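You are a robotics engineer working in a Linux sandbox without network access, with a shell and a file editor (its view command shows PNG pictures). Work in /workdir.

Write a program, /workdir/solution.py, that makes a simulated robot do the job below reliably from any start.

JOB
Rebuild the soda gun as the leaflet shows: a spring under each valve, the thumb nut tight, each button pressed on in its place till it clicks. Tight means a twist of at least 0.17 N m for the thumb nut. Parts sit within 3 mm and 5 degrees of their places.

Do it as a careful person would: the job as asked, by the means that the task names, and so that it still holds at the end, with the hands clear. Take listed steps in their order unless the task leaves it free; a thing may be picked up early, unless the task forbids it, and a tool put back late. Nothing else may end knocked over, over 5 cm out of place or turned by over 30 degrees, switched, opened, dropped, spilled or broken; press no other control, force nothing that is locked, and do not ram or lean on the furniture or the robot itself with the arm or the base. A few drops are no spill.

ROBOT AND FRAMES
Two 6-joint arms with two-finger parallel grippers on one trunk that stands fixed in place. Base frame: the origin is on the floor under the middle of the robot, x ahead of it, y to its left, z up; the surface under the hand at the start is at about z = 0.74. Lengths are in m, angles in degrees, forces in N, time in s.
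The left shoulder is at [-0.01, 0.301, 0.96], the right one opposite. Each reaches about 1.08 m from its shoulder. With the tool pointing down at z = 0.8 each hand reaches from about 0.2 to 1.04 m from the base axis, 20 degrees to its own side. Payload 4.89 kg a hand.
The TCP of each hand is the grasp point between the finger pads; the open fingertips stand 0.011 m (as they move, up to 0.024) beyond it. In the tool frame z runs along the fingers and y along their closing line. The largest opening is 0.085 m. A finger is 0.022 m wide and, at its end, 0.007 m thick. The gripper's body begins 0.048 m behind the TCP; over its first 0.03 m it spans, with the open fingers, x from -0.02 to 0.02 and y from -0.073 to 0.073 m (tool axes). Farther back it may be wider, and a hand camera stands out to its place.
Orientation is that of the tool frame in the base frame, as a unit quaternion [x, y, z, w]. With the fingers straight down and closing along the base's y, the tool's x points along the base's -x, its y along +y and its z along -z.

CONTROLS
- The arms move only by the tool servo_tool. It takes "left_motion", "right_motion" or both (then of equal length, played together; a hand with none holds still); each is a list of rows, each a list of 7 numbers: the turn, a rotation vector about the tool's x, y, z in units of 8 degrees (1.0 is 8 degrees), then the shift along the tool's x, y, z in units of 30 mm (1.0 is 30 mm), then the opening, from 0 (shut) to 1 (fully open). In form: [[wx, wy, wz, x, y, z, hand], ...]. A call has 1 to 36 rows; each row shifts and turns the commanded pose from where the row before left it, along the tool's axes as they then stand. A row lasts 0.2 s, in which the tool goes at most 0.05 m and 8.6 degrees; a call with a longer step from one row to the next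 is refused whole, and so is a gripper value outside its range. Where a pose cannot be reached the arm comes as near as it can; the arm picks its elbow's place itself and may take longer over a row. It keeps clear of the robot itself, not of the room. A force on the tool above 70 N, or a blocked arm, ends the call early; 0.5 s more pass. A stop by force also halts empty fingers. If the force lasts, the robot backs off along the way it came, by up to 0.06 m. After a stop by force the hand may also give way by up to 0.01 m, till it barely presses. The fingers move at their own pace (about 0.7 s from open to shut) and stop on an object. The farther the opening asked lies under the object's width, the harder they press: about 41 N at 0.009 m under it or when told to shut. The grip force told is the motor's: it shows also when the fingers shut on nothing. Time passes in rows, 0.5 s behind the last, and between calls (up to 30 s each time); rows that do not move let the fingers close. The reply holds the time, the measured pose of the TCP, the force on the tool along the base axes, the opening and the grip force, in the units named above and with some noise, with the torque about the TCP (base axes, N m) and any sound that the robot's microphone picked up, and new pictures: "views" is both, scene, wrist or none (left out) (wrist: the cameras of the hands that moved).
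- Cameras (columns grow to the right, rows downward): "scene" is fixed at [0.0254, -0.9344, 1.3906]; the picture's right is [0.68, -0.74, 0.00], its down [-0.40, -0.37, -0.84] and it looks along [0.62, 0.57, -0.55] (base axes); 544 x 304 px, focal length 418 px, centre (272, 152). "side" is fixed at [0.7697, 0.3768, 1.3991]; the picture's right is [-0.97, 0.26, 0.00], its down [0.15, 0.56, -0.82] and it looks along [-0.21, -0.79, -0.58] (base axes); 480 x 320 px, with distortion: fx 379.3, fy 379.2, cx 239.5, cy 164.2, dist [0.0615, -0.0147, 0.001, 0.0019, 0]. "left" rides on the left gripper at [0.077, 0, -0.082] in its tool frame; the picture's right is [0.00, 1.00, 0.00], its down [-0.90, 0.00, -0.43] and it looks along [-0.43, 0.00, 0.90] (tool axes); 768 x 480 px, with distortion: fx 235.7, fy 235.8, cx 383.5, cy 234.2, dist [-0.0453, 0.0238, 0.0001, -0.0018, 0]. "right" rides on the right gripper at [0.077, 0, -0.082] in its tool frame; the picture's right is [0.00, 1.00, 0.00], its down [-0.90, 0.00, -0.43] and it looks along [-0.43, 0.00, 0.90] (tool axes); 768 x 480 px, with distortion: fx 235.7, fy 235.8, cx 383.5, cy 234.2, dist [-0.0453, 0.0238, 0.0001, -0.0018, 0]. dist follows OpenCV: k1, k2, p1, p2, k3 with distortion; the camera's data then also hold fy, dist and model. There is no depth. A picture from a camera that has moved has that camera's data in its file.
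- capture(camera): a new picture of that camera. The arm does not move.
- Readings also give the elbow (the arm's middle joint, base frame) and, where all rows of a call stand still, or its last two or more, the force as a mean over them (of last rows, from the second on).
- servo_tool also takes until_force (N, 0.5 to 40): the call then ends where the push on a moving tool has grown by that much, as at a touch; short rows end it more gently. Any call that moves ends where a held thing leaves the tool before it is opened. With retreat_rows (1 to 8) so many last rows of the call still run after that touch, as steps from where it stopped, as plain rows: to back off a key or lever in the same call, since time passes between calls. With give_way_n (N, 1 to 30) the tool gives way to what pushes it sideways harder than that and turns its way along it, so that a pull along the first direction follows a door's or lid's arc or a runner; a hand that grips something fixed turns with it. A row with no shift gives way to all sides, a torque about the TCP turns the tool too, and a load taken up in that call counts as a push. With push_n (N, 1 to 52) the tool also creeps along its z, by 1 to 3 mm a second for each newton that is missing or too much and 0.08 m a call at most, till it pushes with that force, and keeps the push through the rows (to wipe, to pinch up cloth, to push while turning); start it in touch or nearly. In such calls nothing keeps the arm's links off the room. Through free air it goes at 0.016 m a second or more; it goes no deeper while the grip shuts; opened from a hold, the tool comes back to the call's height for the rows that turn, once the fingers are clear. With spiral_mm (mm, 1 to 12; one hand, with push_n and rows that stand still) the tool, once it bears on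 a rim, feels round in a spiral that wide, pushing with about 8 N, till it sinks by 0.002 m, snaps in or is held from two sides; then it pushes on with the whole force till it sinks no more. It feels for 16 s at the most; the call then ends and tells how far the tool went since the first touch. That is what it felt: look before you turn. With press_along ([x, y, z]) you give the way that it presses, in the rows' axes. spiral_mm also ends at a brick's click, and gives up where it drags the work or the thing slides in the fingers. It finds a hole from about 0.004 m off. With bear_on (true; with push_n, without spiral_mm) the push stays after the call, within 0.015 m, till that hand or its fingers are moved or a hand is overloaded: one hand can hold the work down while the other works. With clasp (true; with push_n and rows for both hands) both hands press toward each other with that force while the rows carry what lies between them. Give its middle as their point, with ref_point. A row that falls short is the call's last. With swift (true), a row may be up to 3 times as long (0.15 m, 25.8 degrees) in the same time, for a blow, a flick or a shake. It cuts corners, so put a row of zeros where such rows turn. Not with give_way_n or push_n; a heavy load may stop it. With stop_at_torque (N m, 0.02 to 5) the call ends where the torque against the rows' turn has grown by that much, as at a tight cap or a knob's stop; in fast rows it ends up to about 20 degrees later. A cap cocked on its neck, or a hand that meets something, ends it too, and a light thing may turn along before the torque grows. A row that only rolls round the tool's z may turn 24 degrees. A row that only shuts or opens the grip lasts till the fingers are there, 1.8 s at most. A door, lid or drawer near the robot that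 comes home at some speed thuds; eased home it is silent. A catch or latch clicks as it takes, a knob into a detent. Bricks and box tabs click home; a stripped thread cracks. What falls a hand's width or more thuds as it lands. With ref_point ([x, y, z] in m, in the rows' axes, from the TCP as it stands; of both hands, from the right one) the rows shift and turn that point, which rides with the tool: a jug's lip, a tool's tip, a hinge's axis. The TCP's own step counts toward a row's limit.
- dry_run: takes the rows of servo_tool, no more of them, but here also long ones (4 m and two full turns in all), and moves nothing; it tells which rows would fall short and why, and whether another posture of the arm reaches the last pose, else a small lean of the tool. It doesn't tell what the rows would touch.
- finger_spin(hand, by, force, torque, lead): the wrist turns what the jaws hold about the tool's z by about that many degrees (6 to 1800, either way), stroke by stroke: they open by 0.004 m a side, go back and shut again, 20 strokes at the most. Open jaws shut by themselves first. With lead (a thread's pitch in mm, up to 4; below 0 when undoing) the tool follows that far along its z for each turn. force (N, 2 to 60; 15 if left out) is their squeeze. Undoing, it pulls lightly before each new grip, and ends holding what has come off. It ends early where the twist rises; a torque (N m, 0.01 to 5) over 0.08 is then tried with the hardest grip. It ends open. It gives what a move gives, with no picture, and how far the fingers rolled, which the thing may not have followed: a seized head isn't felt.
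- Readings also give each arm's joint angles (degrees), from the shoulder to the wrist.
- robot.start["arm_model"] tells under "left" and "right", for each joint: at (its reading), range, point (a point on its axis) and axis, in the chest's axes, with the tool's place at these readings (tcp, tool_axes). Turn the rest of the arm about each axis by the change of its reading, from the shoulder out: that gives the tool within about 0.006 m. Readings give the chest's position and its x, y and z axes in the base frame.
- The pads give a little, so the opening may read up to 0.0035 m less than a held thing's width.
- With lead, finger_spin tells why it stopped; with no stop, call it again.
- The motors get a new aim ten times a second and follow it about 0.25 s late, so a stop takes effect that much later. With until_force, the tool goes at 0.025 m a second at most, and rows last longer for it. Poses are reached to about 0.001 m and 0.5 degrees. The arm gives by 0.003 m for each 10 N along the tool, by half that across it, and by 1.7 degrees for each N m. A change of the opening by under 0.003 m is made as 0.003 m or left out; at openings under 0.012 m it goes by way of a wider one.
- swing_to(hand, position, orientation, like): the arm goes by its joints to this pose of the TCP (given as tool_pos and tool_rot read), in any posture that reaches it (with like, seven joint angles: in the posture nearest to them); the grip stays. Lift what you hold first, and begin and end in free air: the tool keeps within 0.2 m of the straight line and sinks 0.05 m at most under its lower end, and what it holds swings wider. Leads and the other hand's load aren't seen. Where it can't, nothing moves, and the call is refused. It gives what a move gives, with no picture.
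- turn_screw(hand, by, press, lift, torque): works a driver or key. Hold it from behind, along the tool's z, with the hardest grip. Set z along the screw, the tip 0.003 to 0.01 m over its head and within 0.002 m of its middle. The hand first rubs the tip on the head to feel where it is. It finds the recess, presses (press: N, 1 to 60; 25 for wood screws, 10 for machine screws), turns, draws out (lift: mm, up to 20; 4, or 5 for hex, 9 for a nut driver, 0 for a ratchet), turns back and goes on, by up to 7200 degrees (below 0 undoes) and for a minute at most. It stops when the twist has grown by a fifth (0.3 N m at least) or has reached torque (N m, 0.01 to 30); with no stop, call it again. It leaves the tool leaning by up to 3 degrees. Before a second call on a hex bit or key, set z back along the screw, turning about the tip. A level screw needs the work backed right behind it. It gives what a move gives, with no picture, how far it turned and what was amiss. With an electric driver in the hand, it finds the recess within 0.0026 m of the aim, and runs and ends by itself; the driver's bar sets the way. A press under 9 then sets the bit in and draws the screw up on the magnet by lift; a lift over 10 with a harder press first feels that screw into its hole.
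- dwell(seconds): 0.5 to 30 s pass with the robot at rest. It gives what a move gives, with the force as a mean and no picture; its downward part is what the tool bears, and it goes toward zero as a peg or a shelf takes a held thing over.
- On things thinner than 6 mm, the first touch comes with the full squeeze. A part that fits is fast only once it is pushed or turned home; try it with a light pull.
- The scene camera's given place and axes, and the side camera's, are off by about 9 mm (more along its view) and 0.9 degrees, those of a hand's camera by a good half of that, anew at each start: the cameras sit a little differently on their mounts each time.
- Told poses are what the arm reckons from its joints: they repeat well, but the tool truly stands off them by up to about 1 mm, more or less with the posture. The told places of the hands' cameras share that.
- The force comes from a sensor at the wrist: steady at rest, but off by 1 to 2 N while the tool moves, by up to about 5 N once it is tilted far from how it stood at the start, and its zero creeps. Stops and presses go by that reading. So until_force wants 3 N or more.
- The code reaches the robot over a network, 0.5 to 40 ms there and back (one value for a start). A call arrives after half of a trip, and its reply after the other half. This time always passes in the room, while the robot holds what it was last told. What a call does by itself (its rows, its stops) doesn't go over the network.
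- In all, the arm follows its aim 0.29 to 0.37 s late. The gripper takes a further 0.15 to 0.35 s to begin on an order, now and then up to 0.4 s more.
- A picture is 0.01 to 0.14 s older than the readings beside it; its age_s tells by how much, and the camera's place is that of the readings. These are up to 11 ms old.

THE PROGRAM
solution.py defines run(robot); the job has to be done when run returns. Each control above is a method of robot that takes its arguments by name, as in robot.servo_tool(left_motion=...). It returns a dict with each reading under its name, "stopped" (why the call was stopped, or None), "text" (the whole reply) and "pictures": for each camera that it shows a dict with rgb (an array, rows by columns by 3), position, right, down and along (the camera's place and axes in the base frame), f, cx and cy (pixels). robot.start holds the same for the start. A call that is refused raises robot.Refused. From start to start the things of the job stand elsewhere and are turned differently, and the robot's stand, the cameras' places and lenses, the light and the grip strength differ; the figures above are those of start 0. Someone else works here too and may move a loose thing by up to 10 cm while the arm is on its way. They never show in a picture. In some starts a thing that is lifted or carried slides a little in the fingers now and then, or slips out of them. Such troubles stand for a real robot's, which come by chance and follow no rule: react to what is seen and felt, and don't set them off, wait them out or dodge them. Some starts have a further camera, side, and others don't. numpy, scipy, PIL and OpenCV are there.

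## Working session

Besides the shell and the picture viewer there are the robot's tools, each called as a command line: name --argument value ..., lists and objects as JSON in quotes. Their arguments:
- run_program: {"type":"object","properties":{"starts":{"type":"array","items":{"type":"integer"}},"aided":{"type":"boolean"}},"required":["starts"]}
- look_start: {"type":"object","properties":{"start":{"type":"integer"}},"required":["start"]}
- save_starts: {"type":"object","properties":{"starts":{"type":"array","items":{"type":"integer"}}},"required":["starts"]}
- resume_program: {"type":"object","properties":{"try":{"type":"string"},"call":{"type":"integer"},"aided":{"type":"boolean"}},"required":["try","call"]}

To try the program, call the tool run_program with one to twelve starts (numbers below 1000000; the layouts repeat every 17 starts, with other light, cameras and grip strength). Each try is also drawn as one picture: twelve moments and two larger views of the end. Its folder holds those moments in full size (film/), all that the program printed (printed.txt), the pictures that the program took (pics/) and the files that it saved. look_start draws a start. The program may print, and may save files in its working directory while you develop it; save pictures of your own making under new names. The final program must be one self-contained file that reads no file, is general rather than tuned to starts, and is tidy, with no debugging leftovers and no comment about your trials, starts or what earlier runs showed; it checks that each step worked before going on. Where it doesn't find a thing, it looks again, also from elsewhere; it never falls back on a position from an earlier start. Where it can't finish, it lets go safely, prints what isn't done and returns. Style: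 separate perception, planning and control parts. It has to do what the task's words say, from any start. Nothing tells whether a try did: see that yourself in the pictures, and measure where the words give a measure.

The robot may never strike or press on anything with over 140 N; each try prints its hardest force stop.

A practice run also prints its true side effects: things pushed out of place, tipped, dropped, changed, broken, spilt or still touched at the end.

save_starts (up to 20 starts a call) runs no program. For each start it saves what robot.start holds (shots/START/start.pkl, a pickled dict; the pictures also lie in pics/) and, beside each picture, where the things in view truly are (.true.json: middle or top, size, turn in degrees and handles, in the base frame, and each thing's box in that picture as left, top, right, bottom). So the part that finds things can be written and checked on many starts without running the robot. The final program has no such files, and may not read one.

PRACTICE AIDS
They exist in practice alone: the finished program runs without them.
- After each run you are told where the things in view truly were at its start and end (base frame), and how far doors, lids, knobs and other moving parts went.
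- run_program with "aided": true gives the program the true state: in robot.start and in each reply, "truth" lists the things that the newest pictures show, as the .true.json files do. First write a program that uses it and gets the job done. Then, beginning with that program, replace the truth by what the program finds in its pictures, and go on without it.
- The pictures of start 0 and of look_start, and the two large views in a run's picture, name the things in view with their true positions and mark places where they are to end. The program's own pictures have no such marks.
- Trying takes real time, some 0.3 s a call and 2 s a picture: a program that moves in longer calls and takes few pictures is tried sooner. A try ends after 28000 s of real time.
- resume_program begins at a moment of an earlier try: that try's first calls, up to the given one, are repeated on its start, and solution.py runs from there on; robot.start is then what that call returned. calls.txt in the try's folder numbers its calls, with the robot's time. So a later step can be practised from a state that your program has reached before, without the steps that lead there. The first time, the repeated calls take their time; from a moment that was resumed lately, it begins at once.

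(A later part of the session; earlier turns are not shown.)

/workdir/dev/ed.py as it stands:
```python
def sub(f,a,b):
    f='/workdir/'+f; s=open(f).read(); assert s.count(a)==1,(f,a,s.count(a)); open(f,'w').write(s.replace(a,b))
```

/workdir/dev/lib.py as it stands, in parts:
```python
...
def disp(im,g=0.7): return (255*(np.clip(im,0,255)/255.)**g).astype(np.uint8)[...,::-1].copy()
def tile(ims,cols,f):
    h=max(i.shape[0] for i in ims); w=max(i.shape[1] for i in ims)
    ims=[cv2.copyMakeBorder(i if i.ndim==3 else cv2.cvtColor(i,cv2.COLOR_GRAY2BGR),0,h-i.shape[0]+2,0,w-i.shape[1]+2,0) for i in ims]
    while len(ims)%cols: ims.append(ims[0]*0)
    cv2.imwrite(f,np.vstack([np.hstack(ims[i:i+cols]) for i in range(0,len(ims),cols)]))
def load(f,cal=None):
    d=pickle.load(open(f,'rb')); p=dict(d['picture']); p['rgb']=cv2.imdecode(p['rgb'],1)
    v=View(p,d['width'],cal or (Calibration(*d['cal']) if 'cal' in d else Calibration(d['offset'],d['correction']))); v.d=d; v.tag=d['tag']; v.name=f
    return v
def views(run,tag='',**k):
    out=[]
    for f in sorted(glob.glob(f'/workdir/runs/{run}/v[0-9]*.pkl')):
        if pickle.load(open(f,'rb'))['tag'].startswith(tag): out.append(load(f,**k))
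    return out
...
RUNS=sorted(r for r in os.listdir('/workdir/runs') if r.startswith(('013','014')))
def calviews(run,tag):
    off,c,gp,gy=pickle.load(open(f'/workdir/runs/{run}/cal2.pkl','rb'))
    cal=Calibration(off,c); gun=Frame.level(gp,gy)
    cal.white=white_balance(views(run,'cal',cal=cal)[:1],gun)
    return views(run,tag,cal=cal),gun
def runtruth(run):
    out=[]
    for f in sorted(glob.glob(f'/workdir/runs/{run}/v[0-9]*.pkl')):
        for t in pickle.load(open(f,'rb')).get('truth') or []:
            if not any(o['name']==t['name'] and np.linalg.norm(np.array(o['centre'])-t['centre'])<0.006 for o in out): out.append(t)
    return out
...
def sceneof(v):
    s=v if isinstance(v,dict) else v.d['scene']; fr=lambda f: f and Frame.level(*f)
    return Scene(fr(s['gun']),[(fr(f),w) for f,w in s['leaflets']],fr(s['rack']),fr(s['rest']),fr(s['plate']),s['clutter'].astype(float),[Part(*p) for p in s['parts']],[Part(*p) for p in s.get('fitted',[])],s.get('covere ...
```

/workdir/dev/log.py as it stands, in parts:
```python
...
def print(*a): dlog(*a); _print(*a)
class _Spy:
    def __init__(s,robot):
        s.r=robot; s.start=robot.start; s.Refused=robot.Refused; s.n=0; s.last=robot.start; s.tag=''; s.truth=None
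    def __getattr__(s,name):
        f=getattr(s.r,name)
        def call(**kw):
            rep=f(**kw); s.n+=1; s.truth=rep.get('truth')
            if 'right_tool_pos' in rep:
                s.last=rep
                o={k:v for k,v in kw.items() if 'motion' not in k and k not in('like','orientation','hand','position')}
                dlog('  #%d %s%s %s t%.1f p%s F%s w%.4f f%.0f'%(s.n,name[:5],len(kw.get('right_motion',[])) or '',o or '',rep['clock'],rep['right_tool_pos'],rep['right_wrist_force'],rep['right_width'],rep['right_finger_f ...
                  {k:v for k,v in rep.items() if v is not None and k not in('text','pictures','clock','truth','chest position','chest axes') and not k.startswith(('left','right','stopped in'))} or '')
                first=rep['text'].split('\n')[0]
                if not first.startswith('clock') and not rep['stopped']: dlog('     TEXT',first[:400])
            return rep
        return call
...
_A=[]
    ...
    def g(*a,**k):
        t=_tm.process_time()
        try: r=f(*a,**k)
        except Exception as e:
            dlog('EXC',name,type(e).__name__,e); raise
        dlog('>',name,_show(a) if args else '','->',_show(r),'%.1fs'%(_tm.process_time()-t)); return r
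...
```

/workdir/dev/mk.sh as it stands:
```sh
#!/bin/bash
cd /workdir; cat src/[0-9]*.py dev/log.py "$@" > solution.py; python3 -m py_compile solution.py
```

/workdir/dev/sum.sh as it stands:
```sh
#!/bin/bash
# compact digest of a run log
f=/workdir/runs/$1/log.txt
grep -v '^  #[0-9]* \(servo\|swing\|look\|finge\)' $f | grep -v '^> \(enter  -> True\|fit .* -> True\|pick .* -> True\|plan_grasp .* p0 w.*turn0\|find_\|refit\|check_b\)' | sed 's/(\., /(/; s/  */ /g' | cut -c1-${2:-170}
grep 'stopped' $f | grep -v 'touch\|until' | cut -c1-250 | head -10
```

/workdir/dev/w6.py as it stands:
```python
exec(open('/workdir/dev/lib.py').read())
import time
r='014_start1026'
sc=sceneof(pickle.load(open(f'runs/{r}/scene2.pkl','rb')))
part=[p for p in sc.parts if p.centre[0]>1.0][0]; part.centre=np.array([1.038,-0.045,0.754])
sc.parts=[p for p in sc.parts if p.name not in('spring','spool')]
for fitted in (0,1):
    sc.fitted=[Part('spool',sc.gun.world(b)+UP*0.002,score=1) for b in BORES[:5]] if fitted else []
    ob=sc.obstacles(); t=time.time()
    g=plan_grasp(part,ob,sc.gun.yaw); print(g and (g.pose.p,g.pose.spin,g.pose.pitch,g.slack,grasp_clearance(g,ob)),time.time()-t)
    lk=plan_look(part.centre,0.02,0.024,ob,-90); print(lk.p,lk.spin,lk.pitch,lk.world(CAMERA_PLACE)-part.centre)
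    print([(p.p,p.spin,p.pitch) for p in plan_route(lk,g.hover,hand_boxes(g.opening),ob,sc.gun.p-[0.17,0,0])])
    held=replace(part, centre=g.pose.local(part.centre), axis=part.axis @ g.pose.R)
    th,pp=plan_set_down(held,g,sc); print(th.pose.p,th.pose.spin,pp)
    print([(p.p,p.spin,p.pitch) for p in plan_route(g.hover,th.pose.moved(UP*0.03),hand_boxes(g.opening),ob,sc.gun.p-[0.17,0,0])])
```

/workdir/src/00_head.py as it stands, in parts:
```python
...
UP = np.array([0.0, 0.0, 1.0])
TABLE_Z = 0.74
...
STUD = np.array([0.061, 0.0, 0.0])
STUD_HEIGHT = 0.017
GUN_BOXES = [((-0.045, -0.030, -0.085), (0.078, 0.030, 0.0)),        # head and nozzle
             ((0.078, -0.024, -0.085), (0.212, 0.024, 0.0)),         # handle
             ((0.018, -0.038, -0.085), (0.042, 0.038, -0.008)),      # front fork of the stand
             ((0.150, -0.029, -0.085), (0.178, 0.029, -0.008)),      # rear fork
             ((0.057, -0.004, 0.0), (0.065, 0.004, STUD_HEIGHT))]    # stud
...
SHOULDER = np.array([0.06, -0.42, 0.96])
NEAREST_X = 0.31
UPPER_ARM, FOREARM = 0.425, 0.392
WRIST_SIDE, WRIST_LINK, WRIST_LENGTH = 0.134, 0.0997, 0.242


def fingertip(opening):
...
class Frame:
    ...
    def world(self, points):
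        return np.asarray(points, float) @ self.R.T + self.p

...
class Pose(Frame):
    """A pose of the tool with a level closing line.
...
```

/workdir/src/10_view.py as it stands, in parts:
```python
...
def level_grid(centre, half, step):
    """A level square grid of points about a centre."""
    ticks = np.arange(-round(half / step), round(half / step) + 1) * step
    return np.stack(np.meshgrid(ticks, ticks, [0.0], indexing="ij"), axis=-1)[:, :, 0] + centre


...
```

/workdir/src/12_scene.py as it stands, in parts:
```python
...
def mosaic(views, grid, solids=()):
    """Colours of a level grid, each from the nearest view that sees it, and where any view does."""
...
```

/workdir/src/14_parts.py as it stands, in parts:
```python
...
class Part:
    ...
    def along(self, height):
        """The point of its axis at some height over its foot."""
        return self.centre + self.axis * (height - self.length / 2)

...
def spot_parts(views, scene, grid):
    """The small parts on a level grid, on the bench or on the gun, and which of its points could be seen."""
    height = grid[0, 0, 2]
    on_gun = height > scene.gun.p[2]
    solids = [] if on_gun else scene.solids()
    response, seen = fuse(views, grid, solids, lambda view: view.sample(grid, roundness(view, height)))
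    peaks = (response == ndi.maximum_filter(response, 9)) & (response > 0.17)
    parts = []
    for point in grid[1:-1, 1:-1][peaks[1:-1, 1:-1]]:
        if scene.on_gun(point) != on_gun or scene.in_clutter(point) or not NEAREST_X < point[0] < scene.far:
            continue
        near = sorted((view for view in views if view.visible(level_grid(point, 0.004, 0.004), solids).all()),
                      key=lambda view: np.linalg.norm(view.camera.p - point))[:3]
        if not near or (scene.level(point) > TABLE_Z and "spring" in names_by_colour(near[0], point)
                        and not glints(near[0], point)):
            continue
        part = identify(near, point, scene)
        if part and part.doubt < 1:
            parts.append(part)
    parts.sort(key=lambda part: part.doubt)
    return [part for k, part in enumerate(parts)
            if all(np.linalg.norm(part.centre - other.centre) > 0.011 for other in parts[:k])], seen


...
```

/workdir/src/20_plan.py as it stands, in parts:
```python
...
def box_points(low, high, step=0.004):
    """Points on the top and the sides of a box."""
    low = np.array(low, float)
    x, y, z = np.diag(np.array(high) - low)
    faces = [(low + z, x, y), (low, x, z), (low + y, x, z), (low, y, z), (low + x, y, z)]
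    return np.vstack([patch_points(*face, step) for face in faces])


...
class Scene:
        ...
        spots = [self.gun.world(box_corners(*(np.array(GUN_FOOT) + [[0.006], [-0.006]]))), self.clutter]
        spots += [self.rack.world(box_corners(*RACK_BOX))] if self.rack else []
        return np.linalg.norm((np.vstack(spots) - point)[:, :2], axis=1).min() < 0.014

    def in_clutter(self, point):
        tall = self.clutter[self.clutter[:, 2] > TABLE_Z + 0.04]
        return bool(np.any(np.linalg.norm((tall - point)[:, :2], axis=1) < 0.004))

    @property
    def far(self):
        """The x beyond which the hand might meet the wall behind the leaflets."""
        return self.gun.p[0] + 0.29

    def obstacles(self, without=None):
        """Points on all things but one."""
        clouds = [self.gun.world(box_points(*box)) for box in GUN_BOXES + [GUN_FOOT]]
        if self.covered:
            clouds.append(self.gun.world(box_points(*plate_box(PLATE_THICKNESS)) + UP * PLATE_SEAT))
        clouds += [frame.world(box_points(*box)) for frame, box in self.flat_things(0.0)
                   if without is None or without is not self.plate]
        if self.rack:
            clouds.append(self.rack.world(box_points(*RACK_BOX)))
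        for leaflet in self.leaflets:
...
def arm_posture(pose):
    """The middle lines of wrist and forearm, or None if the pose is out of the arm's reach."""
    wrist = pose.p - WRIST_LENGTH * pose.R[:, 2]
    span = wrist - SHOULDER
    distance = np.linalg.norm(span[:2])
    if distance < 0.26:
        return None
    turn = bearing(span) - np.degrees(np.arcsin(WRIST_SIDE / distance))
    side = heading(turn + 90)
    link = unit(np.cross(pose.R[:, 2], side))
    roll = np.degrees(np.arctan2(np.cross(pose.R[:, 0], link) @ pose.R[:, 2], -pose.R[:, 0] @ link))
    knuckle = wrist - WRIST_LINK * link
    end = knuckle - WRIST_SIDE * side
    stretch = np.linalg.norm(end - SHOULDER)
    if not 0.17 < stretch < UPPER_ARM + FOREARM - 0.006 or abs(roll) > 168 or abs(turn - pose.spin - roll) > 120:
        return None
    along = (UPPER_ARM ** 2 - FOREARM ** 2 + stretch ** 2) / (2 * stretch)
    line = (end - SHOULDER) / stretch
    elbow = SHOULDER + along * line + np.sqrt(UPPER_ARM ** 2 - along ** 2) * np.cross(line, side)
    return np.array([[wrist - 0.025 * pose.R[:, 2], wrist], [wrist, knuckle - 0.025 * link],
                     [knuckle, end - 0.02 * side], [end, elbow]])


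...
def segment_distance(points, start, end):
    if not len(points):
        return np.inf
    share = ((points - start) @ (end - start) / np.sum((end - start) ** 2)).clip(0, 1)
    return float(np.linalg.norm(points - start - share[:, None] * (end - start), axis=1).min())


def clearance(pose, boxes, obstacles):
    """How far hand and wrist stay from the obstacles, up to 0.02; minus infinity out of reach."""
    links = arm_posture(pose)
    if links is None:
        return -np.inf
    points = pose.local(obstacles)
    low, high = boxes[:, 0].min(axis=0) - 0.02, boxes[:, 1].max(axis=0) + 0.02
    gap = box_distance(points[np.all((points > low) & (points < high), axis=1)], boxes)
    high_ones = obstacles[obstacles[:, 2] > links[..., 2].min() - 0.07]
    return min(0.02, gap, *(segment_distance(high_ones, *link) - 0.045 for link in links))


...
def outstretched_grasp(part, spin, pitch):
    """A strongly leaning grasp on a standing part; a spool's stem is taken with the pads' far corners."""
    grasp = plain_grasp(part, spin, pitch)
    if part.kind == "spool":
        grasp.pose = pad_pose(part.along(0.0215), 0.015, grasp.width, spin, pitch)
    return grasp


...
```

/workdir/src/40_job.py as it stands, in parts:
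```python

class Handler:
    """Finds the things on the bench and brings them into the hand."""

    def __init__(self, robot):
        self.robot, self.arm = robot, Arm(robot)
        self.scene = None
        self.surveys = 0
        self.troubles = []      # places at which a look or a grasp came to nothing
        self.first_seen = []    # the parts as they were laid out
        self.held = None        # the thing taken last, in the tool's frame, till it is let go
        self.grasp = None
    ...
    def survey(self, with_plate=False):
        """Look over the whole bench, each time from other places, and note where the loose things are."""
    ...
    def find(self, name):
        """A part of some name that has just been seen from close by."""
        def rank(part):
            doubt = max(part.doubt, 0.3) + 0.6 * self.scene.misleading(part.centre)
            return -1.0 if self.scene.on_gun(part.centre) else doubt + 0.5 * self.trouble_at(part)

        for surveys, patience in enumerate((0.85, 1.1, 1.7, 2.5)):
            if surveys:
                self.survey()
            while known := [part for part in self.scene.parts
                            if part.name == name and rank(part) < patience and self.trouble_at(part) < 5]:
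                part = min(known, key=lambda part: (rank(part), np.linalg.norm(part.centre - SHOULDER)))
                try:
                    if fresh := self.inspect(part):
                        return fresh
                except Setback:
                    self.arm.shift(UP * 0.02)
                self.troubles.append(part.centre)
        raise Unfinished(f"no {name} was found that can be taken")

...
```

```bash
cd /workdir; sed -n 283,300p runs/019_start6/log.txt | cut -c1-260; tail -3 runs/019_start6/log.txt | cut -c1-200; cat > /tmp/v.py <<'E'
exec(open('/workdir/dev/lib.py').read())
vs=[v for v in views('019_start6','inspect spool 1.0')]
print([v.name[-8:] for v in vs])
tile([disp(v.rgb)[::-1,::-1] for v in vs[:2]],2,'pics/a.png')
E
python3 /tmp/v.py
```

```text
> fit (., spool, 4) -> True 6.8s
  #208 servo17  t461.6 p[1.0235, -0.0439, 0.8432] F[-2.3, -0.2, -0.8] w0.0240 f0 
  #209 swing  t462.4 p[1.0243, -0.0438, 0.8433] F[-1.9, -0.1, -1.0] w0.0240 f0 
  #210 look inspect spool 1.0354 -0.0440 0.7540
> inspect (., spool[ 1.0354 -0.044   0.754 ] 0.80) -> spool[ 1.0372 -0.0452  0.754 ] 0.66 1.2s
> plan_grasp  -> Grasp([ 1.0177 -0.0417  0.7757] s-10 p-45 w0.006 turn0) 1.0s
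  #211 servo4  t465.7 p[0.998, -0.0381, 0.8083] F[-1.4, 0.2, 0.1] w0.0180 f0 
  #212 servo8 {'until_force': 4.0} t467.9 p[1.0176, -0.041, 0.7772] F[-1.9, -0.4, -0.7] w0.0180 f0 {'the right forearm leant on something, up to 8 N': ''}
  #213 servo1  t469.6 p[1.018, -0.0411, 0.7781] F[-1.9, -0.5, -0.1] w0.0051 f28 {'the right forearm leant on something, up to 11 N': ''}
  #214 servo4  t470.7 p[1.0032, -0.0388, 0.8014] F[-1.7, 0.3, -0.1] w0.0000 f25 {'stopped': 'stopped in row 4 (right hand): the held thing left the tool; the commanded pose is now the measured one', 'the right forearm leant on something, up to 9 N': ''}
EXC pick Setback the held thing has left the fingers
EXC fit Setback the held thing has left the fingers
  #215 servo3  t471.9 p[1.0032, -0.0389, 0.8213] F[-1.5, -0.3, -0.6] w0.0000 f25 
  #216 servo2  t472.9 p[1.0033, -0.039, 0.8413] F[-1.6, -0.4, -0.5] w0.0000 f25 
  #217 servo8  t475.2 p[0.8883, -0.0852, 0.9152] F[-1.4, -0.2, 0.4] w0.0852 f0 
  #218 swing  t476.0 p[0.8884, -0.0851, 0.9151] F[-1.0, -0.3, 0.8] w0.0852 f0 
  #219 servo13  t479.3 p[0.8673, -0.0317, 0.915] F[-0.7, -0.6, 0.3] w0.0852 f0 
  #220 look survey
  #721 servo10  t1507.7 p[0.3255, -0.458, 0.9105] F[-0.9, -2.4, -0.6] w0.0324 f0 
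  #722 servo14  t1511.2 p[0.6394, -0.2194, 0.9999] F[-0.9, -2.2, 0.9] w0.0324 f0 
END calls 722 clock 1511 real 2784 cpu 476
['0210.pkl', '0250.pkl', '0252.pkl', '0254.pkl', '0256.pkl', '0258.pkl', '0260.pkl', '0262.pkl', '0264.pkl', '0266.pkl', '0268.pkl', '0321.pkl', '0324.pkl', '0327.pkl', '0372.pkl', '0374.pkl', '0376.pkl', '0378.pkl', '0380.pkl', '0517.pkl', '0519.pkl', '0521.pkl', '0523.pkl', '0525.pkl', '0618.pkl', '0620.pkl', '0622.pkl', '0624.pkl', '0626.pkl']
```

View /workdir/pics/a.png

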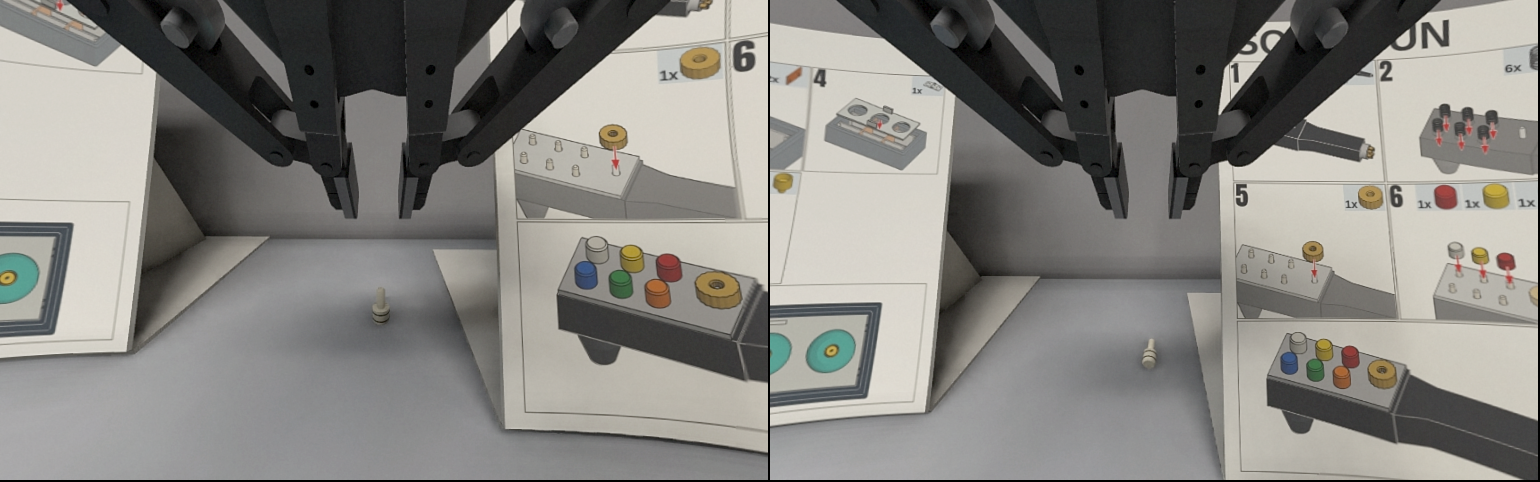

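```bash
cd /workdir; grep -h 'leant' runs/*/log.txt | cut -c1-60 | head; cat > /tmp/v.py <<'E'
exec(open('/workdir/dev/lib.py').read())
v=load('runs/019_start6/v0210.pkl'); sc=sceneof(v); r=v.d['reading']
print(r['right_elbow'],r['right_joint angles']); print(arm_posture(Pose(*v.d['pose'])))
for dz in (0,0.0024):
  P=Pose([1.0177,-0.0417,0.7757+dz],-10,-45); L=arm_posture(P); print(L)
  for nm,pts in [('stem%d'%i,p.along(0.028)[None]) for i,p in enumerate(sc.fitted)]+[('stud',sc.gun.world(STUD+UP*STUD_HEIGHT)[None]),('gun',sc.gun.world(box_points(*GUN_BOXES[0],0.002)))]:
    print(nm,pts[0],[round(segment_distance(pts,*l)*1e3) for l in L])
E
python3 /tmp/v.py; ls runs/019_start6/film | head -20
```

```text
  #212 servo8 {'until_force': 4.0} t467.9 p[1.0176, -0.041, 
  #213 servo1  t469.6 p[1.018, -0.0411, 0.7781] F[-1.9, -0.5
  #214 servo4  t470.7 p[1.0032, -0.0388, 0.8014] F[-1.7, 0.3
[0.459, -0.2959, 1.0369] [16.2, 79.6, 0.0, 20.8, 139.3, 100.1, 12.5]
[[[ 0.8525 -0.0445  1.0482]
  [ 0.8686 -0.0444  1.029 ]]

 [[ 0.8686 -0.0444  1.029 ]
  [ 0.7754 -0.0716  0.9508]]

 [[ 0.7941 -0.0662  0.9664]
  [ 0.8372 -0.214   0.9664]]

 [[ 0.8316 -0.1948  0.9664]
  [ 0.4613 -0.3029  1.0364]]]
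[[[ 0.8318 -0.0089  0.9645]
  [ 0.8492 -0.012   0.9468]]

 [[ 0.8492 -0.012   0.9468]
  [ 0.7604 -0.042   0.8646]]

 [[ 0.7782 -0.036   0.8811]
  [ 0.8275 -0.1819  0.8811]]

 [[ 0.8211 -0.1629  0.8811]
  [ 0.4621 -0.2842  0.9817]]]
stem0 [ 0.8534 -0.245   0.841 ] [256, 225, 79, 97]
stem1 [ 0.8534 -0.219   0.841 ] [232, 201, 60, 76]
stem2 [ 0.8533 -0.193   0.841 ] [210, 178, 49, 60]
stem3 [ 0.8254 -0.245   0.841 ] [257, 215, 75, 91]
stem4 [ 0.8254 -0.219   0.841 ] [234, 190, 55, 69]
stud [ 0.8395 -0.28    0.842 ] [288, 252, 106, 124]
gun [ 0.8092 -0.1741  0.825 ] [203, 146, 56, 57]
[[[ 0.8318 -0.0089  0.9669]
  [ 0.8492 -0.012   0.9492]]

 [[ 0.8492 -0.012   0.9492]
  [ 0.7604 -0.042   0.867 ]]

 [[ 0.7782 -0.036   0.8835]
  [ 0.8275 -0.1819  0.8835]]

 [[ 0.8211 -0.1629  0.8835]
  [ 0.462  -0.2842  0.9837]]]
stem0 [ 0.8534 -0.245   0.841 ] [257, 225, 80, 98]
stem1 [ 0.8534 -0.219   0.841 ] [234, 201, 62, 77]
stem2 [ 0.8533 -0.193   0.841 ] [211, 179, 51, 61]
stem3 [ 0.8254 -0.245   0.841 ] [258, 215, 76, 92]
stem4 [ 0.8254 -0.219   0.841 ] [235, 190, 56, 70]
stud [ 0.8395 -0.28    0.842 ] [289, 252, 107, 125]
gun [ 0.8092 -0.1741  0.825 ] [204, 147, 58, 60]
00_0s.png
01_37s.png
02_102s.png
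03_169s.png
04_246s.png
05_341s.png
06_426s.png
07_631s.png
08_897s.png
09_1123s.png
10_1335s.png
11_1511s.png
```

View /workdir/runs/019_start6/film.png

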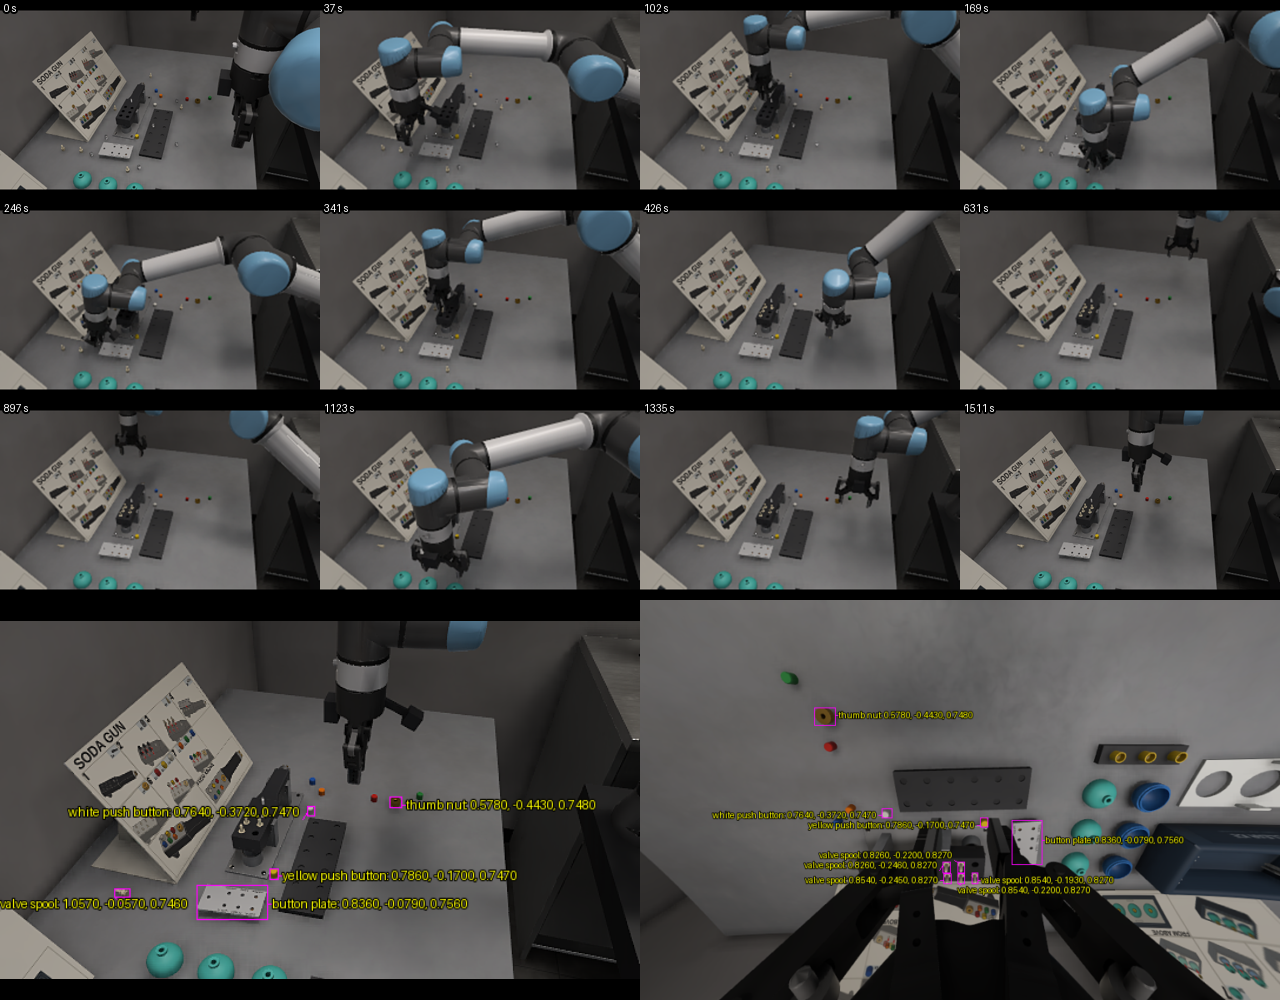

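```bash
cd /workdir; python3 - <<'E'
exec(open('/workdir/dev/ed.py').read())
f='src/20_plan.py'
sub(f,'[knuckle, end - 0.02 * side]','[knuckle, end - 0.055 * side]')
sub(f,'part.along(0.0215), 0.015,','part.along(0.0205), 0.014,')
sub(f,'''    @property
    def far(self):''','''    @property
    def near(self):
        """The x short of which the table, or the arm's reach, ends."""
        return max(NEAREST_X, self.gun.p[0] - 0.48)

    @property
    def far(self):''')
sub('src/14_parts.py','not NEAREST_X < point[0] < scene.far','not scene.near < point[0] < scene.far')
f='src/40_job.py'
sub(f,'''        """A part of some name that has just been seen from close by."""
''','''        """A part of some name that has just been seen from close by.

        Of equally sure ones, those that take a leaning hand come first, while the gun is still bare.
        """
''')
sub(f,'''        for surveys, patience in enumerate((0.85, 1.1, 1.7, 2.5)):
            if surveys:
                self.survey()
''','''        def order(part):
            easy = arm_posture(Pose(part.centre + UP * 0.02)) is not None
            return rank(part), easy, np.linalg.norm(part.centre - SHOULDER)

        for surveys, patience in enumerate((0.85, 1.1, 1.7, 2.5)):
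            if surveys and self.surveys < MOST_SURVEYS:
                self.survey()
''')
sub(f,'''min(known, key=lambda part: (rank(part), np.linalg.norm(part.centre - SHOULDER)))''','min(known, key=order)')
sub(f,'''

class Handler:''','''

MOST_SURVEYS = 12


class Handler:''')
sub('dev/log.py','''            rep=f(**kw); s.n+=1;''','''            if s.last['clock']>LIMIT[0] or _A and _A[0].hands.surveys>LIMIT[1]: raise RuntimeError('dev limit')
            rep=f(**kw); s.n+=1;''')
sub('dev/log.py','class _Spy:','LIMIT=[1500,4]\nclass _Spy:')
E
dev/mk.sh; python3 dev/w6.py; python3 - <<'E'
exec(open('/workdir/dev/lib.py').read())
# near edge of the table in every layout, relative to the gun
for r in RUNS:
    vs,gun=calviews(r,'surv'); g=level_grid([gun.p[0]-0.45,gun.p[1]-0.2,TABLE_Z],0.15,0.002); rgb,seen=mosaic(vs,g)
    prof=np.array([np.median(rgb[i][seen[i]].mean(-1)) if seen[i].sum()>20 else np.nan for i in range(len(g))]); d=np.nan_to_num(prof[3:]-prof[:-3])
    print(int(r[-4:])%17,'gun %.3f edge rel %.3f step %.0f'%(gun.p[0],g[d.argmax()+1,0,0]-gun.p[0],d.max()),'nearest part rel %.3f'%(min(t['centre'][0] for t in runtruth(r))-gun.p[0]))
E
```

```text
(array([ 1.0192, -0.0417,  0.7754]), -10.0, -45.0, 0.012, 0.005454059511289672) 1.3009822368621826
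[ 1.0268 -0.045   0.8436] 0.0 -40.0 [-0.1226  0.      0.1028]
[(array([ 0.9997, -0.0382,  0.8072]), -10.0, -45.0)]
[ 0.5611 -0.2165  0.7754] -5.0 Part(name='spool', centre=array([ 0.5801, -0.2182,  0.754 ]), axis=array([-0., -0.,  1.]), score=0.7428236863937188)
[(array([ 0.9997, -0.0382,  0.835 ]), -10.0, -45.0), (array([ 0.5611, -0.2165,  0.835 ]), -5.0, -45.0), (array([ 0.5611, -0.2165,  0.8054]), -5.0, -45.0)]
(array([ 1.0198, -0.0434,  0.7764]), -5.0, -42.0, 0.012, 0.0009182157342395164) 1.2353534698486328
[ 1.0268 -0.045   0.8436] 0.0 -40.0 [-0.1226  0.      0.1028]
[(array([ 1.0011, -0.0418,  0.8092]), -5.0, -42.0)]
[ 0.5619 -0.2166  0.7764] -5.0 Part(name='spool', centre=array([ 0.5801, -0.2182,  0.754 ]), axis=array([0., 0., 1.]), score=0.7428236863937188)
[(array([ 1.0011, -0.0418,  0.835 ]), -5.0, -42.0), (array([ 0.5619, -0.2166,  0.835 ]), -5.0, -42.0), (array([ 0.5619, -0.2166,  0.8064]), -5.0, -42.0)]
0 gun 0.690 edge rel -0.444 step 2 nearest part rel -0.292
1 gun 0.690 edge rel -0.470 step 6 nearest part rel -0.348
2 gun 0.740 edge rel -0.440 step 2 nearest part rel -0.338
3 gun 0.690 edge rel -0.464 step 10 nearest part rel -0.294
4 gun 0.741 edge rel -0.400 step 3 nearest part rel -0.312
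5 gun 0.790 edge rel -0.438 step 2 nearest part rel -0.295
6 gun 0.840 edge rel -0.306 step 50 nearest part rel -0.262
7 gun 0.839 edge rel -0.308 step 25 nearest part rel -0.258
8 gun 0.790 edge rel -0.406 step 3 nearest part rel -0.272
9 gun 0.741 edge rel -0.384 step 1 nearest part rel -0.297
10 gun 0.690 edge rel -0.434 step 2 nearest part rel -0.314
11 gun 0.740 edge rel -0.462 step 3 nearest part rel -0.311
12 gun 0.790 edge rel -0.416 step 3 nearest part rel -0.283
13 gun 0.890 edge rel -0.316 step 11 nearest part rel -0.271
14 gun 0.740 edge rel -0.390 step 2 nearest part rel -0.306
15 gun 0.740 edge rel -0.402 step 3 nearest part rel -0.271
16 gun 0.840 edge rel -0.312 step 22 nearest part rel -0.242
```

run_program --starts '[23]' --aided true

```text
start 23: the program ran to its end; ended at 1107 s after 458 calls; force stops 0; side effects: none; picture: runs/020_start23/film.png
truly, at the start (base frame, m): valve spring middle [0.626, -0.167, 0.748], turned 143.0 degrees; valve spool middle [0.967, -0.053, 0.754], turned 2.0 degrees; valve spring middle [0.903, -0.137, 0.748], turned 38.0 degrees; valve spool middle [1.038, -0.045, 0.754], turned -31.0 degrees; valve spring middle [0.735, -0.034, 0.748], turned 88.0 degrees; valve spool middle [0.932, -0.302, 0.754], turned 32.0 degrees; valve spring middle [0.922, -0.047, 0.748], turned -48.0 degrees; valve spool middle [0.769, -0.014, 0.754], turned 51.0 degrees; valve spring middle [0.738, -0.237, 0.756], turned -43.0 degrees; valve spool middle [0.644, -0.379, 0.754], turned 68.0 degrees; valve spring middle [0.673, -0.423, 0.748], turned 112.0 degrees; valve spool middle [0.846, -0.592, 0.754], turned -45.0 degrees; button plate middle [0.836, -0.079, 0.756], turned 5.0 degrees; thumb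 nut middle [0.578, -0.443, 0.748], turned -136.0 degrees; white push button middle [0.764, -0.372, 0.747], turned -22.0 degrees; yellow push button middle [0.786, -0.17, 0.747], turned -15.0 degrees
truly, at the end (base frame, m): valve spring middle [0.855, -0.193, 0.805], turned 138.0 degrees; valve spool middle [0.854, -0.245, 0.827], turned 4.0 degrees; valve spring middle [0.826, -0.193, 0.805], turned 41.0 degrees; valve spool middle [0.827, -0.192, 0.827], turned -32.0 degrees; valve spring middle [0.826, -0.219, 0.805], turned 118.0 degrees; valve spool middle [0.827, -0.245, 0.827], turned 2.0 degrees; valve spring middle [0.855, -0.244, 0.805], turned -45.0 degrees; valve spool middle [0.854, -0.192, 0.827], turned 52.0 degrees; valve spring middle [0.826, -0.245, 0.805], turned -47.0 degrees; valve spool middle [0.827, -0.219, 0.827], turned 67.0 degrees; valve spring middle [0.854, -0.218, 0.805], turned 108.0 degrees; valve spool middle [0.855, -0.219, 0.827], turned -44.0 degrees; button plate middle [0.841, -0.234, 0.828], turned -91.0 degrees; thumb nut middle [0.84, -0.28, 0.839], turned -171.0 degrees; white push button middle [0.855, -0.192, 0.838], turned -82.0 degrees; yellow push button middle [0.855, -0.218, 0.838], turned -21.0 degrees
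```

```bash
cd /workdir; dev/sum.sh 020_start23 150 | head -80; grep leant runs/020_start23/log.txt | cut -c1-200
```

```text
> calibrate -> ([-0.0025 -0.0039 -0.0072 -0.0025 0.0056 0.0025], [ 0.8404 -0.2184 0.825 ] y-90.1, 0.1924) 2.3s
> survey (.) -> None 33.2s
> inspect (spring[ 0.9222 -0.0475 0.748 ] 0.60) -> spring[ 0.923 -0.0463 0.748 ] 0.68 2.2s
> plan_grasp -> Grasp([ 0.9209 -0.048 0.771 ] s-140 p10 w0.012 turn0) 0.1s
> put_away (.) -> None 0.2s
> inspect (spring[ 0.5804 -0.2584 0.748 ] 0.68) -> spring[ 0.5796 -0.2584 0.748 ] 0.57 4.5s
> inspect (spring[ 0.6746 -0.4258 0.746 ] axis[0.07 1. 0. ] 0.59) -> spring[ 0.6736 -0.4227 0.748 ] 0.72 1.7s
> inspect (spring[ 0.6263 -0.166 0.748 ] 0.62) -> spring[ 0.626 -0.1655 0.748 ] 0.67 1.4s
> inspect (spring[ 0.738 -0.2375 0.756 ] 0.66) -> spring[ 0.7385 -0.2365 0.756 ] 0.82 0.9s
> inspect (spring[ 0.7362 -0.0351 0.748 ] 0.62) -> spring[ 0.735 -0.0339 0.748 ] 0.70 1.7s
> inspect (spring[ 0.9043 -0.1364 0.748 ] 0.55) -> spring[ 0.9039 -0.1364 0.748 ] 0.69 1.4s
> bore_signs -> (1.2940545, 0.33702454) 0.0s
> bore_signs -> (0.7621049, 0.30854794) 0.0s
> bore_signs -> (0.7317678, 0.24870095) 0.0s
> bore_signs -> (0.6436247, 0.16989625) 0.0s
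> bore_signs -> (0.8984307, 0.15281492) 0.0s
> bore_signs -> (0.43444136, 0.14135283) 0.0s
> inspect (spool[ 0.9669 -0.052 0.754 ] 0.75) -> spool[ 0.9673 -0.0523 0.754 ] 0.70 1.3s
> plan_grasp -> Grasp([ 0.9621 -0.0504 0.7806] s-20 p-20 w0.006 turn0) 0.1s
> put_away (.) -> None 0.2s
> inspect (spool[ 1.0387 -0.0448 0.754 ] 0.81) -> spool[ 1.0383 -0.044 0.754 ] 0.66 1.2s
> plan_grasp -> Grasp([ 1.0195 -0.0407 0.7754] s-10 p-45 w0.006 turn0) 1.1s
> pick (spool[ 1.0383 -0.044 0.754 ] 0.66) -> False 1.2s
> inspect (spool[ 0.5804 -0.2184 0.754 ] 0.70) -> spool[ 0.5806 -0.2182 0.754 ] 0.66 5.1s
> inspect (spool[ 0.8465 -0.5919 0.754 ] 0.76) -> spool[ 0.8468 -0.5917 0.754 ] 0.72 1.2s
> inspect (spool[ 0.7688 -0.0135 0.754 ] 0.72) -> spool[ 0.7692 -0.0134 0.754 ] 0.74 1.3s
> inspect (spool[ 0.9324 -0.3023 0.754 ] 0.79) -> spool[ 0.9327 -0.3017 0.754 ] 0.72 1.3s
> inspect (spool[ 0.6446 -0.3796 0.754 ] 0.57) -> spool[ 0.644 -0.3781 0.754 ] 0.72 1.3s
> inspect (spool[ 1.0383 -0.044 0.754 ] 0.66) -> spool[ 1.0385 -0.044 0.754 ] 0.65 3.7s
> plan_grasp -> Grasp([ 1.0211 -0.0424 0.7773] s-5 p-39 w0.006 turn0) 1.0s
> put_away (.) -> None 0.3s
> inspect (spool[ 0.5804 -0.2184 0.754 ] 0.65) -> spool[ 0.5805 -0.2187 0.754 ] 0.67 4.6s
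> bore_signs -> (0.744438, 2.4578497) 0.0s
> bore_signs -> (0.65973365, 2.2524562) 0.0s
> bore_signs -> (0.77490634, 1.5448465) 0.0s
> bore_signs -> (0.75247186, 1.9316882) 0.0s
> bore_signs -> (0.6106516, 1.7547212) 0.0s
> bore_signs -> (0.78057194, 1.4880613) 0.0s
> plan_plate_grasp -> Grasp([ 0.8355 -0.0785 0.7701] s5 p0 w0.058 turn0) 0.2s
> fetch_plate (.) -> True 1.4s
> inspect (nut[ 0.5783 -0.4429 0.748 ] 0.86) -> nut[ 0.5779 -0.4428 0.748 ] 0.79 2.2s
> touch -> 0.0222 0.0s
> inspect (red[ 0.6278 -0.4498 0.747 ] 0.83) -> red[ 0.6284 -0.4497 0.747 ] 0.77 1.1s
> inspect (yellow[ 0.786 -0.1697 0.747 ] 0.86) -> yellow[ 0.7861 -0.1697 0.747 ] 0.81 1.7s
> plan_grasp -> Grasp([ 0.7751 -0.1697 0.7692] s0 p-40 w0.016 turn0) 4.2s
> put_away (.) -> None 0.2s
> inspect (yellow[ 0.5804 -0.2184 0.747 ] 0.81) -> yellow[ 0.5808 -0.2178 0.747 ] 0.78 3.6s
> inspect (white[ 0.7655 -0.3723 0.747 ] 0.75) -> white[ 0.7644 -0.3719 0.747 ] 0.73 1.2s
> inspect (orange[ 0.7555 -0.4437 0.747 ] 0.85) -> orange[ 0.7549 -0.4436 0.747 ] 0.82 2.6s
> inspect (green[ 0.5249 -0.483 0.747 ] 0.81) -> green[ 0.5242 -0.4836 0.747 ] 0.77 1.0s
> inspect (blue[ 0.7866 -0.4786 0.747 ] 0.84) -> blue[ 0.7873 -0.4792 0.747 ] 0.80 1.3s
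EXC enter Setback the held thing has left the fingers
EXC fit Setback the held thing has left the fingers
> survey (.) -> None 16.0s
> inspect (blue[ 0.7856 -0.5432 0.747 ] axis[-0. -0. -1.] 0.88) -> blue[ 0.7855 -0.5432 0.747 ] axis[-0. -0. -1.] 0.82 3.5s
> plan_grasp -> Grasp([ 0.7836 -0.5324 0.768 ] s-80 p-40 w0.016 turn90) 0.1s
> put_away (.) -> None 0.2s
> inspect (blue[ 0.5804 -0.2184 0.748 ] axis[-0.17 0.98 -0. ] 0.82) -> blue[ 0.5828 -0.2242 0.748 ] axis[-0.17 0.98 0. ] 0.72 3.5s
> plan_grasp -> Grasp([ 0.58 -0.2085 0.767 ] s-80 p-40 w0.016 turn90) 0.0s
> put_away (.) -> None 0.1s
> inspect (blue[ 0.5804 -0.2184 0.747 ] 0.72) -> blue[ 0.5807 -0.219 0.747 ] 0.76 3.3s
END calls 458 clock 1107 real 2136 cpu 151
  #269 finge {'by': 1800, 'force': 15, 'torque': 0.28, 'lead': np.float64(1.0)} t726.0 p[0.8401, -0.2786, 0.8615] F[-0.1, 0.1, 0.7] w0.0371 f0 {'stopped': 'the twist at the wrist rose to the torque asked for', 'fingers rolled': 319.0, 'strokes': 4}
  #362 servo17  t925.8 p[0.7876, -0.479, 0.895] F[-0.1, -0.1, 0.2] w0.0000 f30 {'stopped': 'stopped in row 5 (right hand): the held thing left the tool; the commanded pose is now the measured one', 'heard': 'thud, thud'}
  #140 servo8 {'until_force': 4.0} t308.7 p[1.0197, -0.0397, 0.7788] F[0.5, 1.8, 1.5] w0.0179 f0 {'the right forearm leant on something, up to 14 N': ''}
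  #141 servo1  t309.5 p[1.0198, -0.0396, 0.779] F[0.3, 1.7, 1.6] w0.0179 f0 {'the right forearm leant on something, up to 15 N': ''}
  #142 servo4  t310.9 p[0.9999, -0.0374, 0.8061] F[0.6, 2.1, 1.6] w0.0179 f0 {'the right forearm leant on something, up to 15 N': ''}
```

```bash
cd /workdir; python3 - <<'E'
exec(open('/workdir/dev/ed.py').read())
f='src/20_plan.py'
sub(f,'''    high_ones = obstacles[obstacles[:, 2] > links[..., 2].min() - 0.07]
    return min(0.02, gap, *(segment_distance(high_ones, *link) - 0.045 for link in links))''','''    high_ones = obstacles[obstacles[:, 2] > links[..., 2].min() - 0.085]
    return min(0.02, gap, *(segment_distance(high_ones, *link) - radius for link, radius in zip(links, LINK_RADII)))''')
sub('src/00_head.py','''WRIST_SIDE, WRIST_LINK, WRIST_LENGTH = 0.134, 0.0997, 0.242
''','''WRIST_SIDE, WRIST_LINK, WRIST_LENGTH = 0.134, 0.0997, 0.242
LINK_RADII = (0.045, 0.045, 0.045, 0.062)       # the three pieces of the wrist, and the forearm
''')
E
python3 dev/w6.py | grep '^(arr'; for r in 015_start3 016_start0 016_start1 016_start4 016_start5 019_start6 020_start23; do echo $r; python3 - $r <<'E'
import sys,re
L=open('/workdir/runs/%s/log.txt'%sys.argv[1]).read().split('\n'); out=[]; buf=[]
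for l in L:
    m=re.search(r"servo\d+ (\{[^}]*\})? t[\d.]+ p\[[-\d.]+, [-\d.]+, ([\d.]+)\] F\[[^\]]*, ([-\d.]+)\] w([\d.]+)",l)
    if m and m[1] and float(m[2])>0.8: buf.append(('S' if 'spiral' in m[1] else '')+'%.1f'%(1e3*float(m[2])-800)+('*' if 'snap' in l else ''))
    m=re.match(r'> fit\w* \((?:\., )?(\w+)',l)
    if m and buf: out.append(m[1][:3]+':'+','.join(buf)); buf=[]
print(' '.join(out+buf))
E
done; sed -n '/look inspect red/,/fit (., red/p' runs/020_start23/log.txt | cut -c1-250
```

```text
(array([ 1.0198, -0.0434,  0.7764]), -5.0, -42.0, 0.012, 0.0009182157342395164) 1.0693581104278564
015_start3
0:50.1 1:50.1 2:50.4 3:51.3 4:49.9 5:50.4 0:53.9 1:54.2 2:54.0 3:54.2 4:54.3 5:53.7 0:44.4,65.5,70.8,63.4,62.2* 1:63.2,62.1* 2:63.3,62.3* 3:62.9,61.7* 4:63.9,62.8* 5:63.8,62.6*
016_start0
0:49.9 1:50.6 2:50.3 3:50.5 4:51.1 5:51.2 0:54.0 1:53.8 2:54.1 3:53.7 4:54.0 5:54.0 0:44.4,65.7,70.5,63.4,62.3* 1:63.1,62.1* 2:63.3,62.2* 3:64.0,62.8* 4:63.6,62.6* 5:63.0,61.6*
016_start1
0:50.0 1:50.1 2:50.3 3:50.3 4:50.5 5:51.1 0:54.3 1:54.2 2:53.9 3:54.0 4:54.1 5:54.1 0:44.9,65.9,70.7,63.6,62.5* 1:63.1,61.9* 2:63.4,62.3* 3:63.7,62.4* 4:63.6,62.4* 5:63.9,62.4*
016_start4
0:50.1 1:50.6 2:49.7 3:50.1 4:50.5 5:50.1 0:54.7 1:57.9 2:53.6 3:54.2 4:54.1 5:54.5
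016_start5
0:50.4 1:50.3 2:50.8 3:50.6 4:50.8 5:56.4,S50.3 0:54.1 1:54.3 2:54.2 3:54.6 4:53.9 5:54.2
019_start6
spr:49.8 spr:50.5 spr:49.9 spr:50.9 spr:49.7 spr:50.0 spo:53.8 spo:54.6 spo:53.8 spo:54.1 spo:53.9
020_start23
spr:50.6 spr:50.6 spr:50.6 spr:50.5 spr:50.6 spr:51.3 spo:53.1 spo:54.3 spo:54.0 spo:53.5 spo:54.0 spo:54.6 pla:45.1 nut:66.0,71.0 red:63.7,62.5* yel:63.2,62.1* whi:64.0,62.8* ora:63.1,62.3* gre:63.5,62.4* blu:63.1,62.1*
  #278 look inspect red 0.6278 -0.4498 0.7470
> inspect (., red[ 0.6278 -0.4498  0.747 ] 0.83) -> red[ 0.6284 -0.4497  0.747 ] 0.77 1.1s
> plan_grasp  -> Grasp([ 0.6284 -0.4497  0.771 ] s-90 p0 w0.016 turn0) 0.0s
  #279 servo4  t741.3 p[0.6284, -0.4493, 0.8108] F[-0.1, -0.1, 0.9] w0.0281 f0 
  #280 servo8 {'until_force': 4.0} t743.5 p[0.6286, -0.4494, 0.7711] F[0.2, 0.1, 1.0] w0.0281 f0 
  #281 servo1  t744.9 p[0.6286, -0.4494, 0.7712] F[0.2, 0.0, 1.2] w0.0156 f37 
  #282 servo4  t746.3 p[0.6283, -0.4494, 0.8108] F[0.2, 0.2, 0.0] w0.0156 f37 
> pick (., red[ 0.6284 -0.4497  0.747 ] 0.77) -> True 0.1s
  #283 servo17  t750.7 p[0.854, -0.2441, 0.8899] F[0.0, 0.0, 1.0] w0.0156 f36 
  #284 servo12 {'until_force': 4.0} t753.7 p[0.8539, -0.2438, 0.8637] F[0.2, 0.3, 1.6] w0.0156 f37 {'stopped': "stopped in row 12 (right hand): the force on the tool changed by as much as was asked; the commanded pose now lies on the row's line, as f
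> enter  -> True 0.4s
  #285 servo13 {'until_force': 16} t756.7 p[0.8542, -0.2436, 0.8625] F[0.3, 0.4, 2.3] w0.0156 f37 {'stopped': "stopped in row 13 (right hand): the force on the tool changed by as much as was asked; the commanded pose now lies on the row's line, as fa
  #286 servo2  t758.3 p[0.8542, -0.2436, 0.8625] F[0.4, 0.1, 0.9] w0.0215 f0 
  #287 servo4  t759.7 p[0.8541, -0.2437, 0.9] F[0.0, 0.2, 0.1] w0.0215 f0 
> fit (., red, 0) -> True 1.7sTraceback (most recent call last):
  File "/workdir/dev/w6.py", line 12, in <module>
    print([(p.p,p.spin,p.pitch) for p in plan_route(lk,g.hover,hand_boxes(g.opening),ob,sc.gun.p-[0.17,0,0])])
                                                       ^^^^^^^
AttributeError: 'NoneType' object has no attribute 'hover'
```

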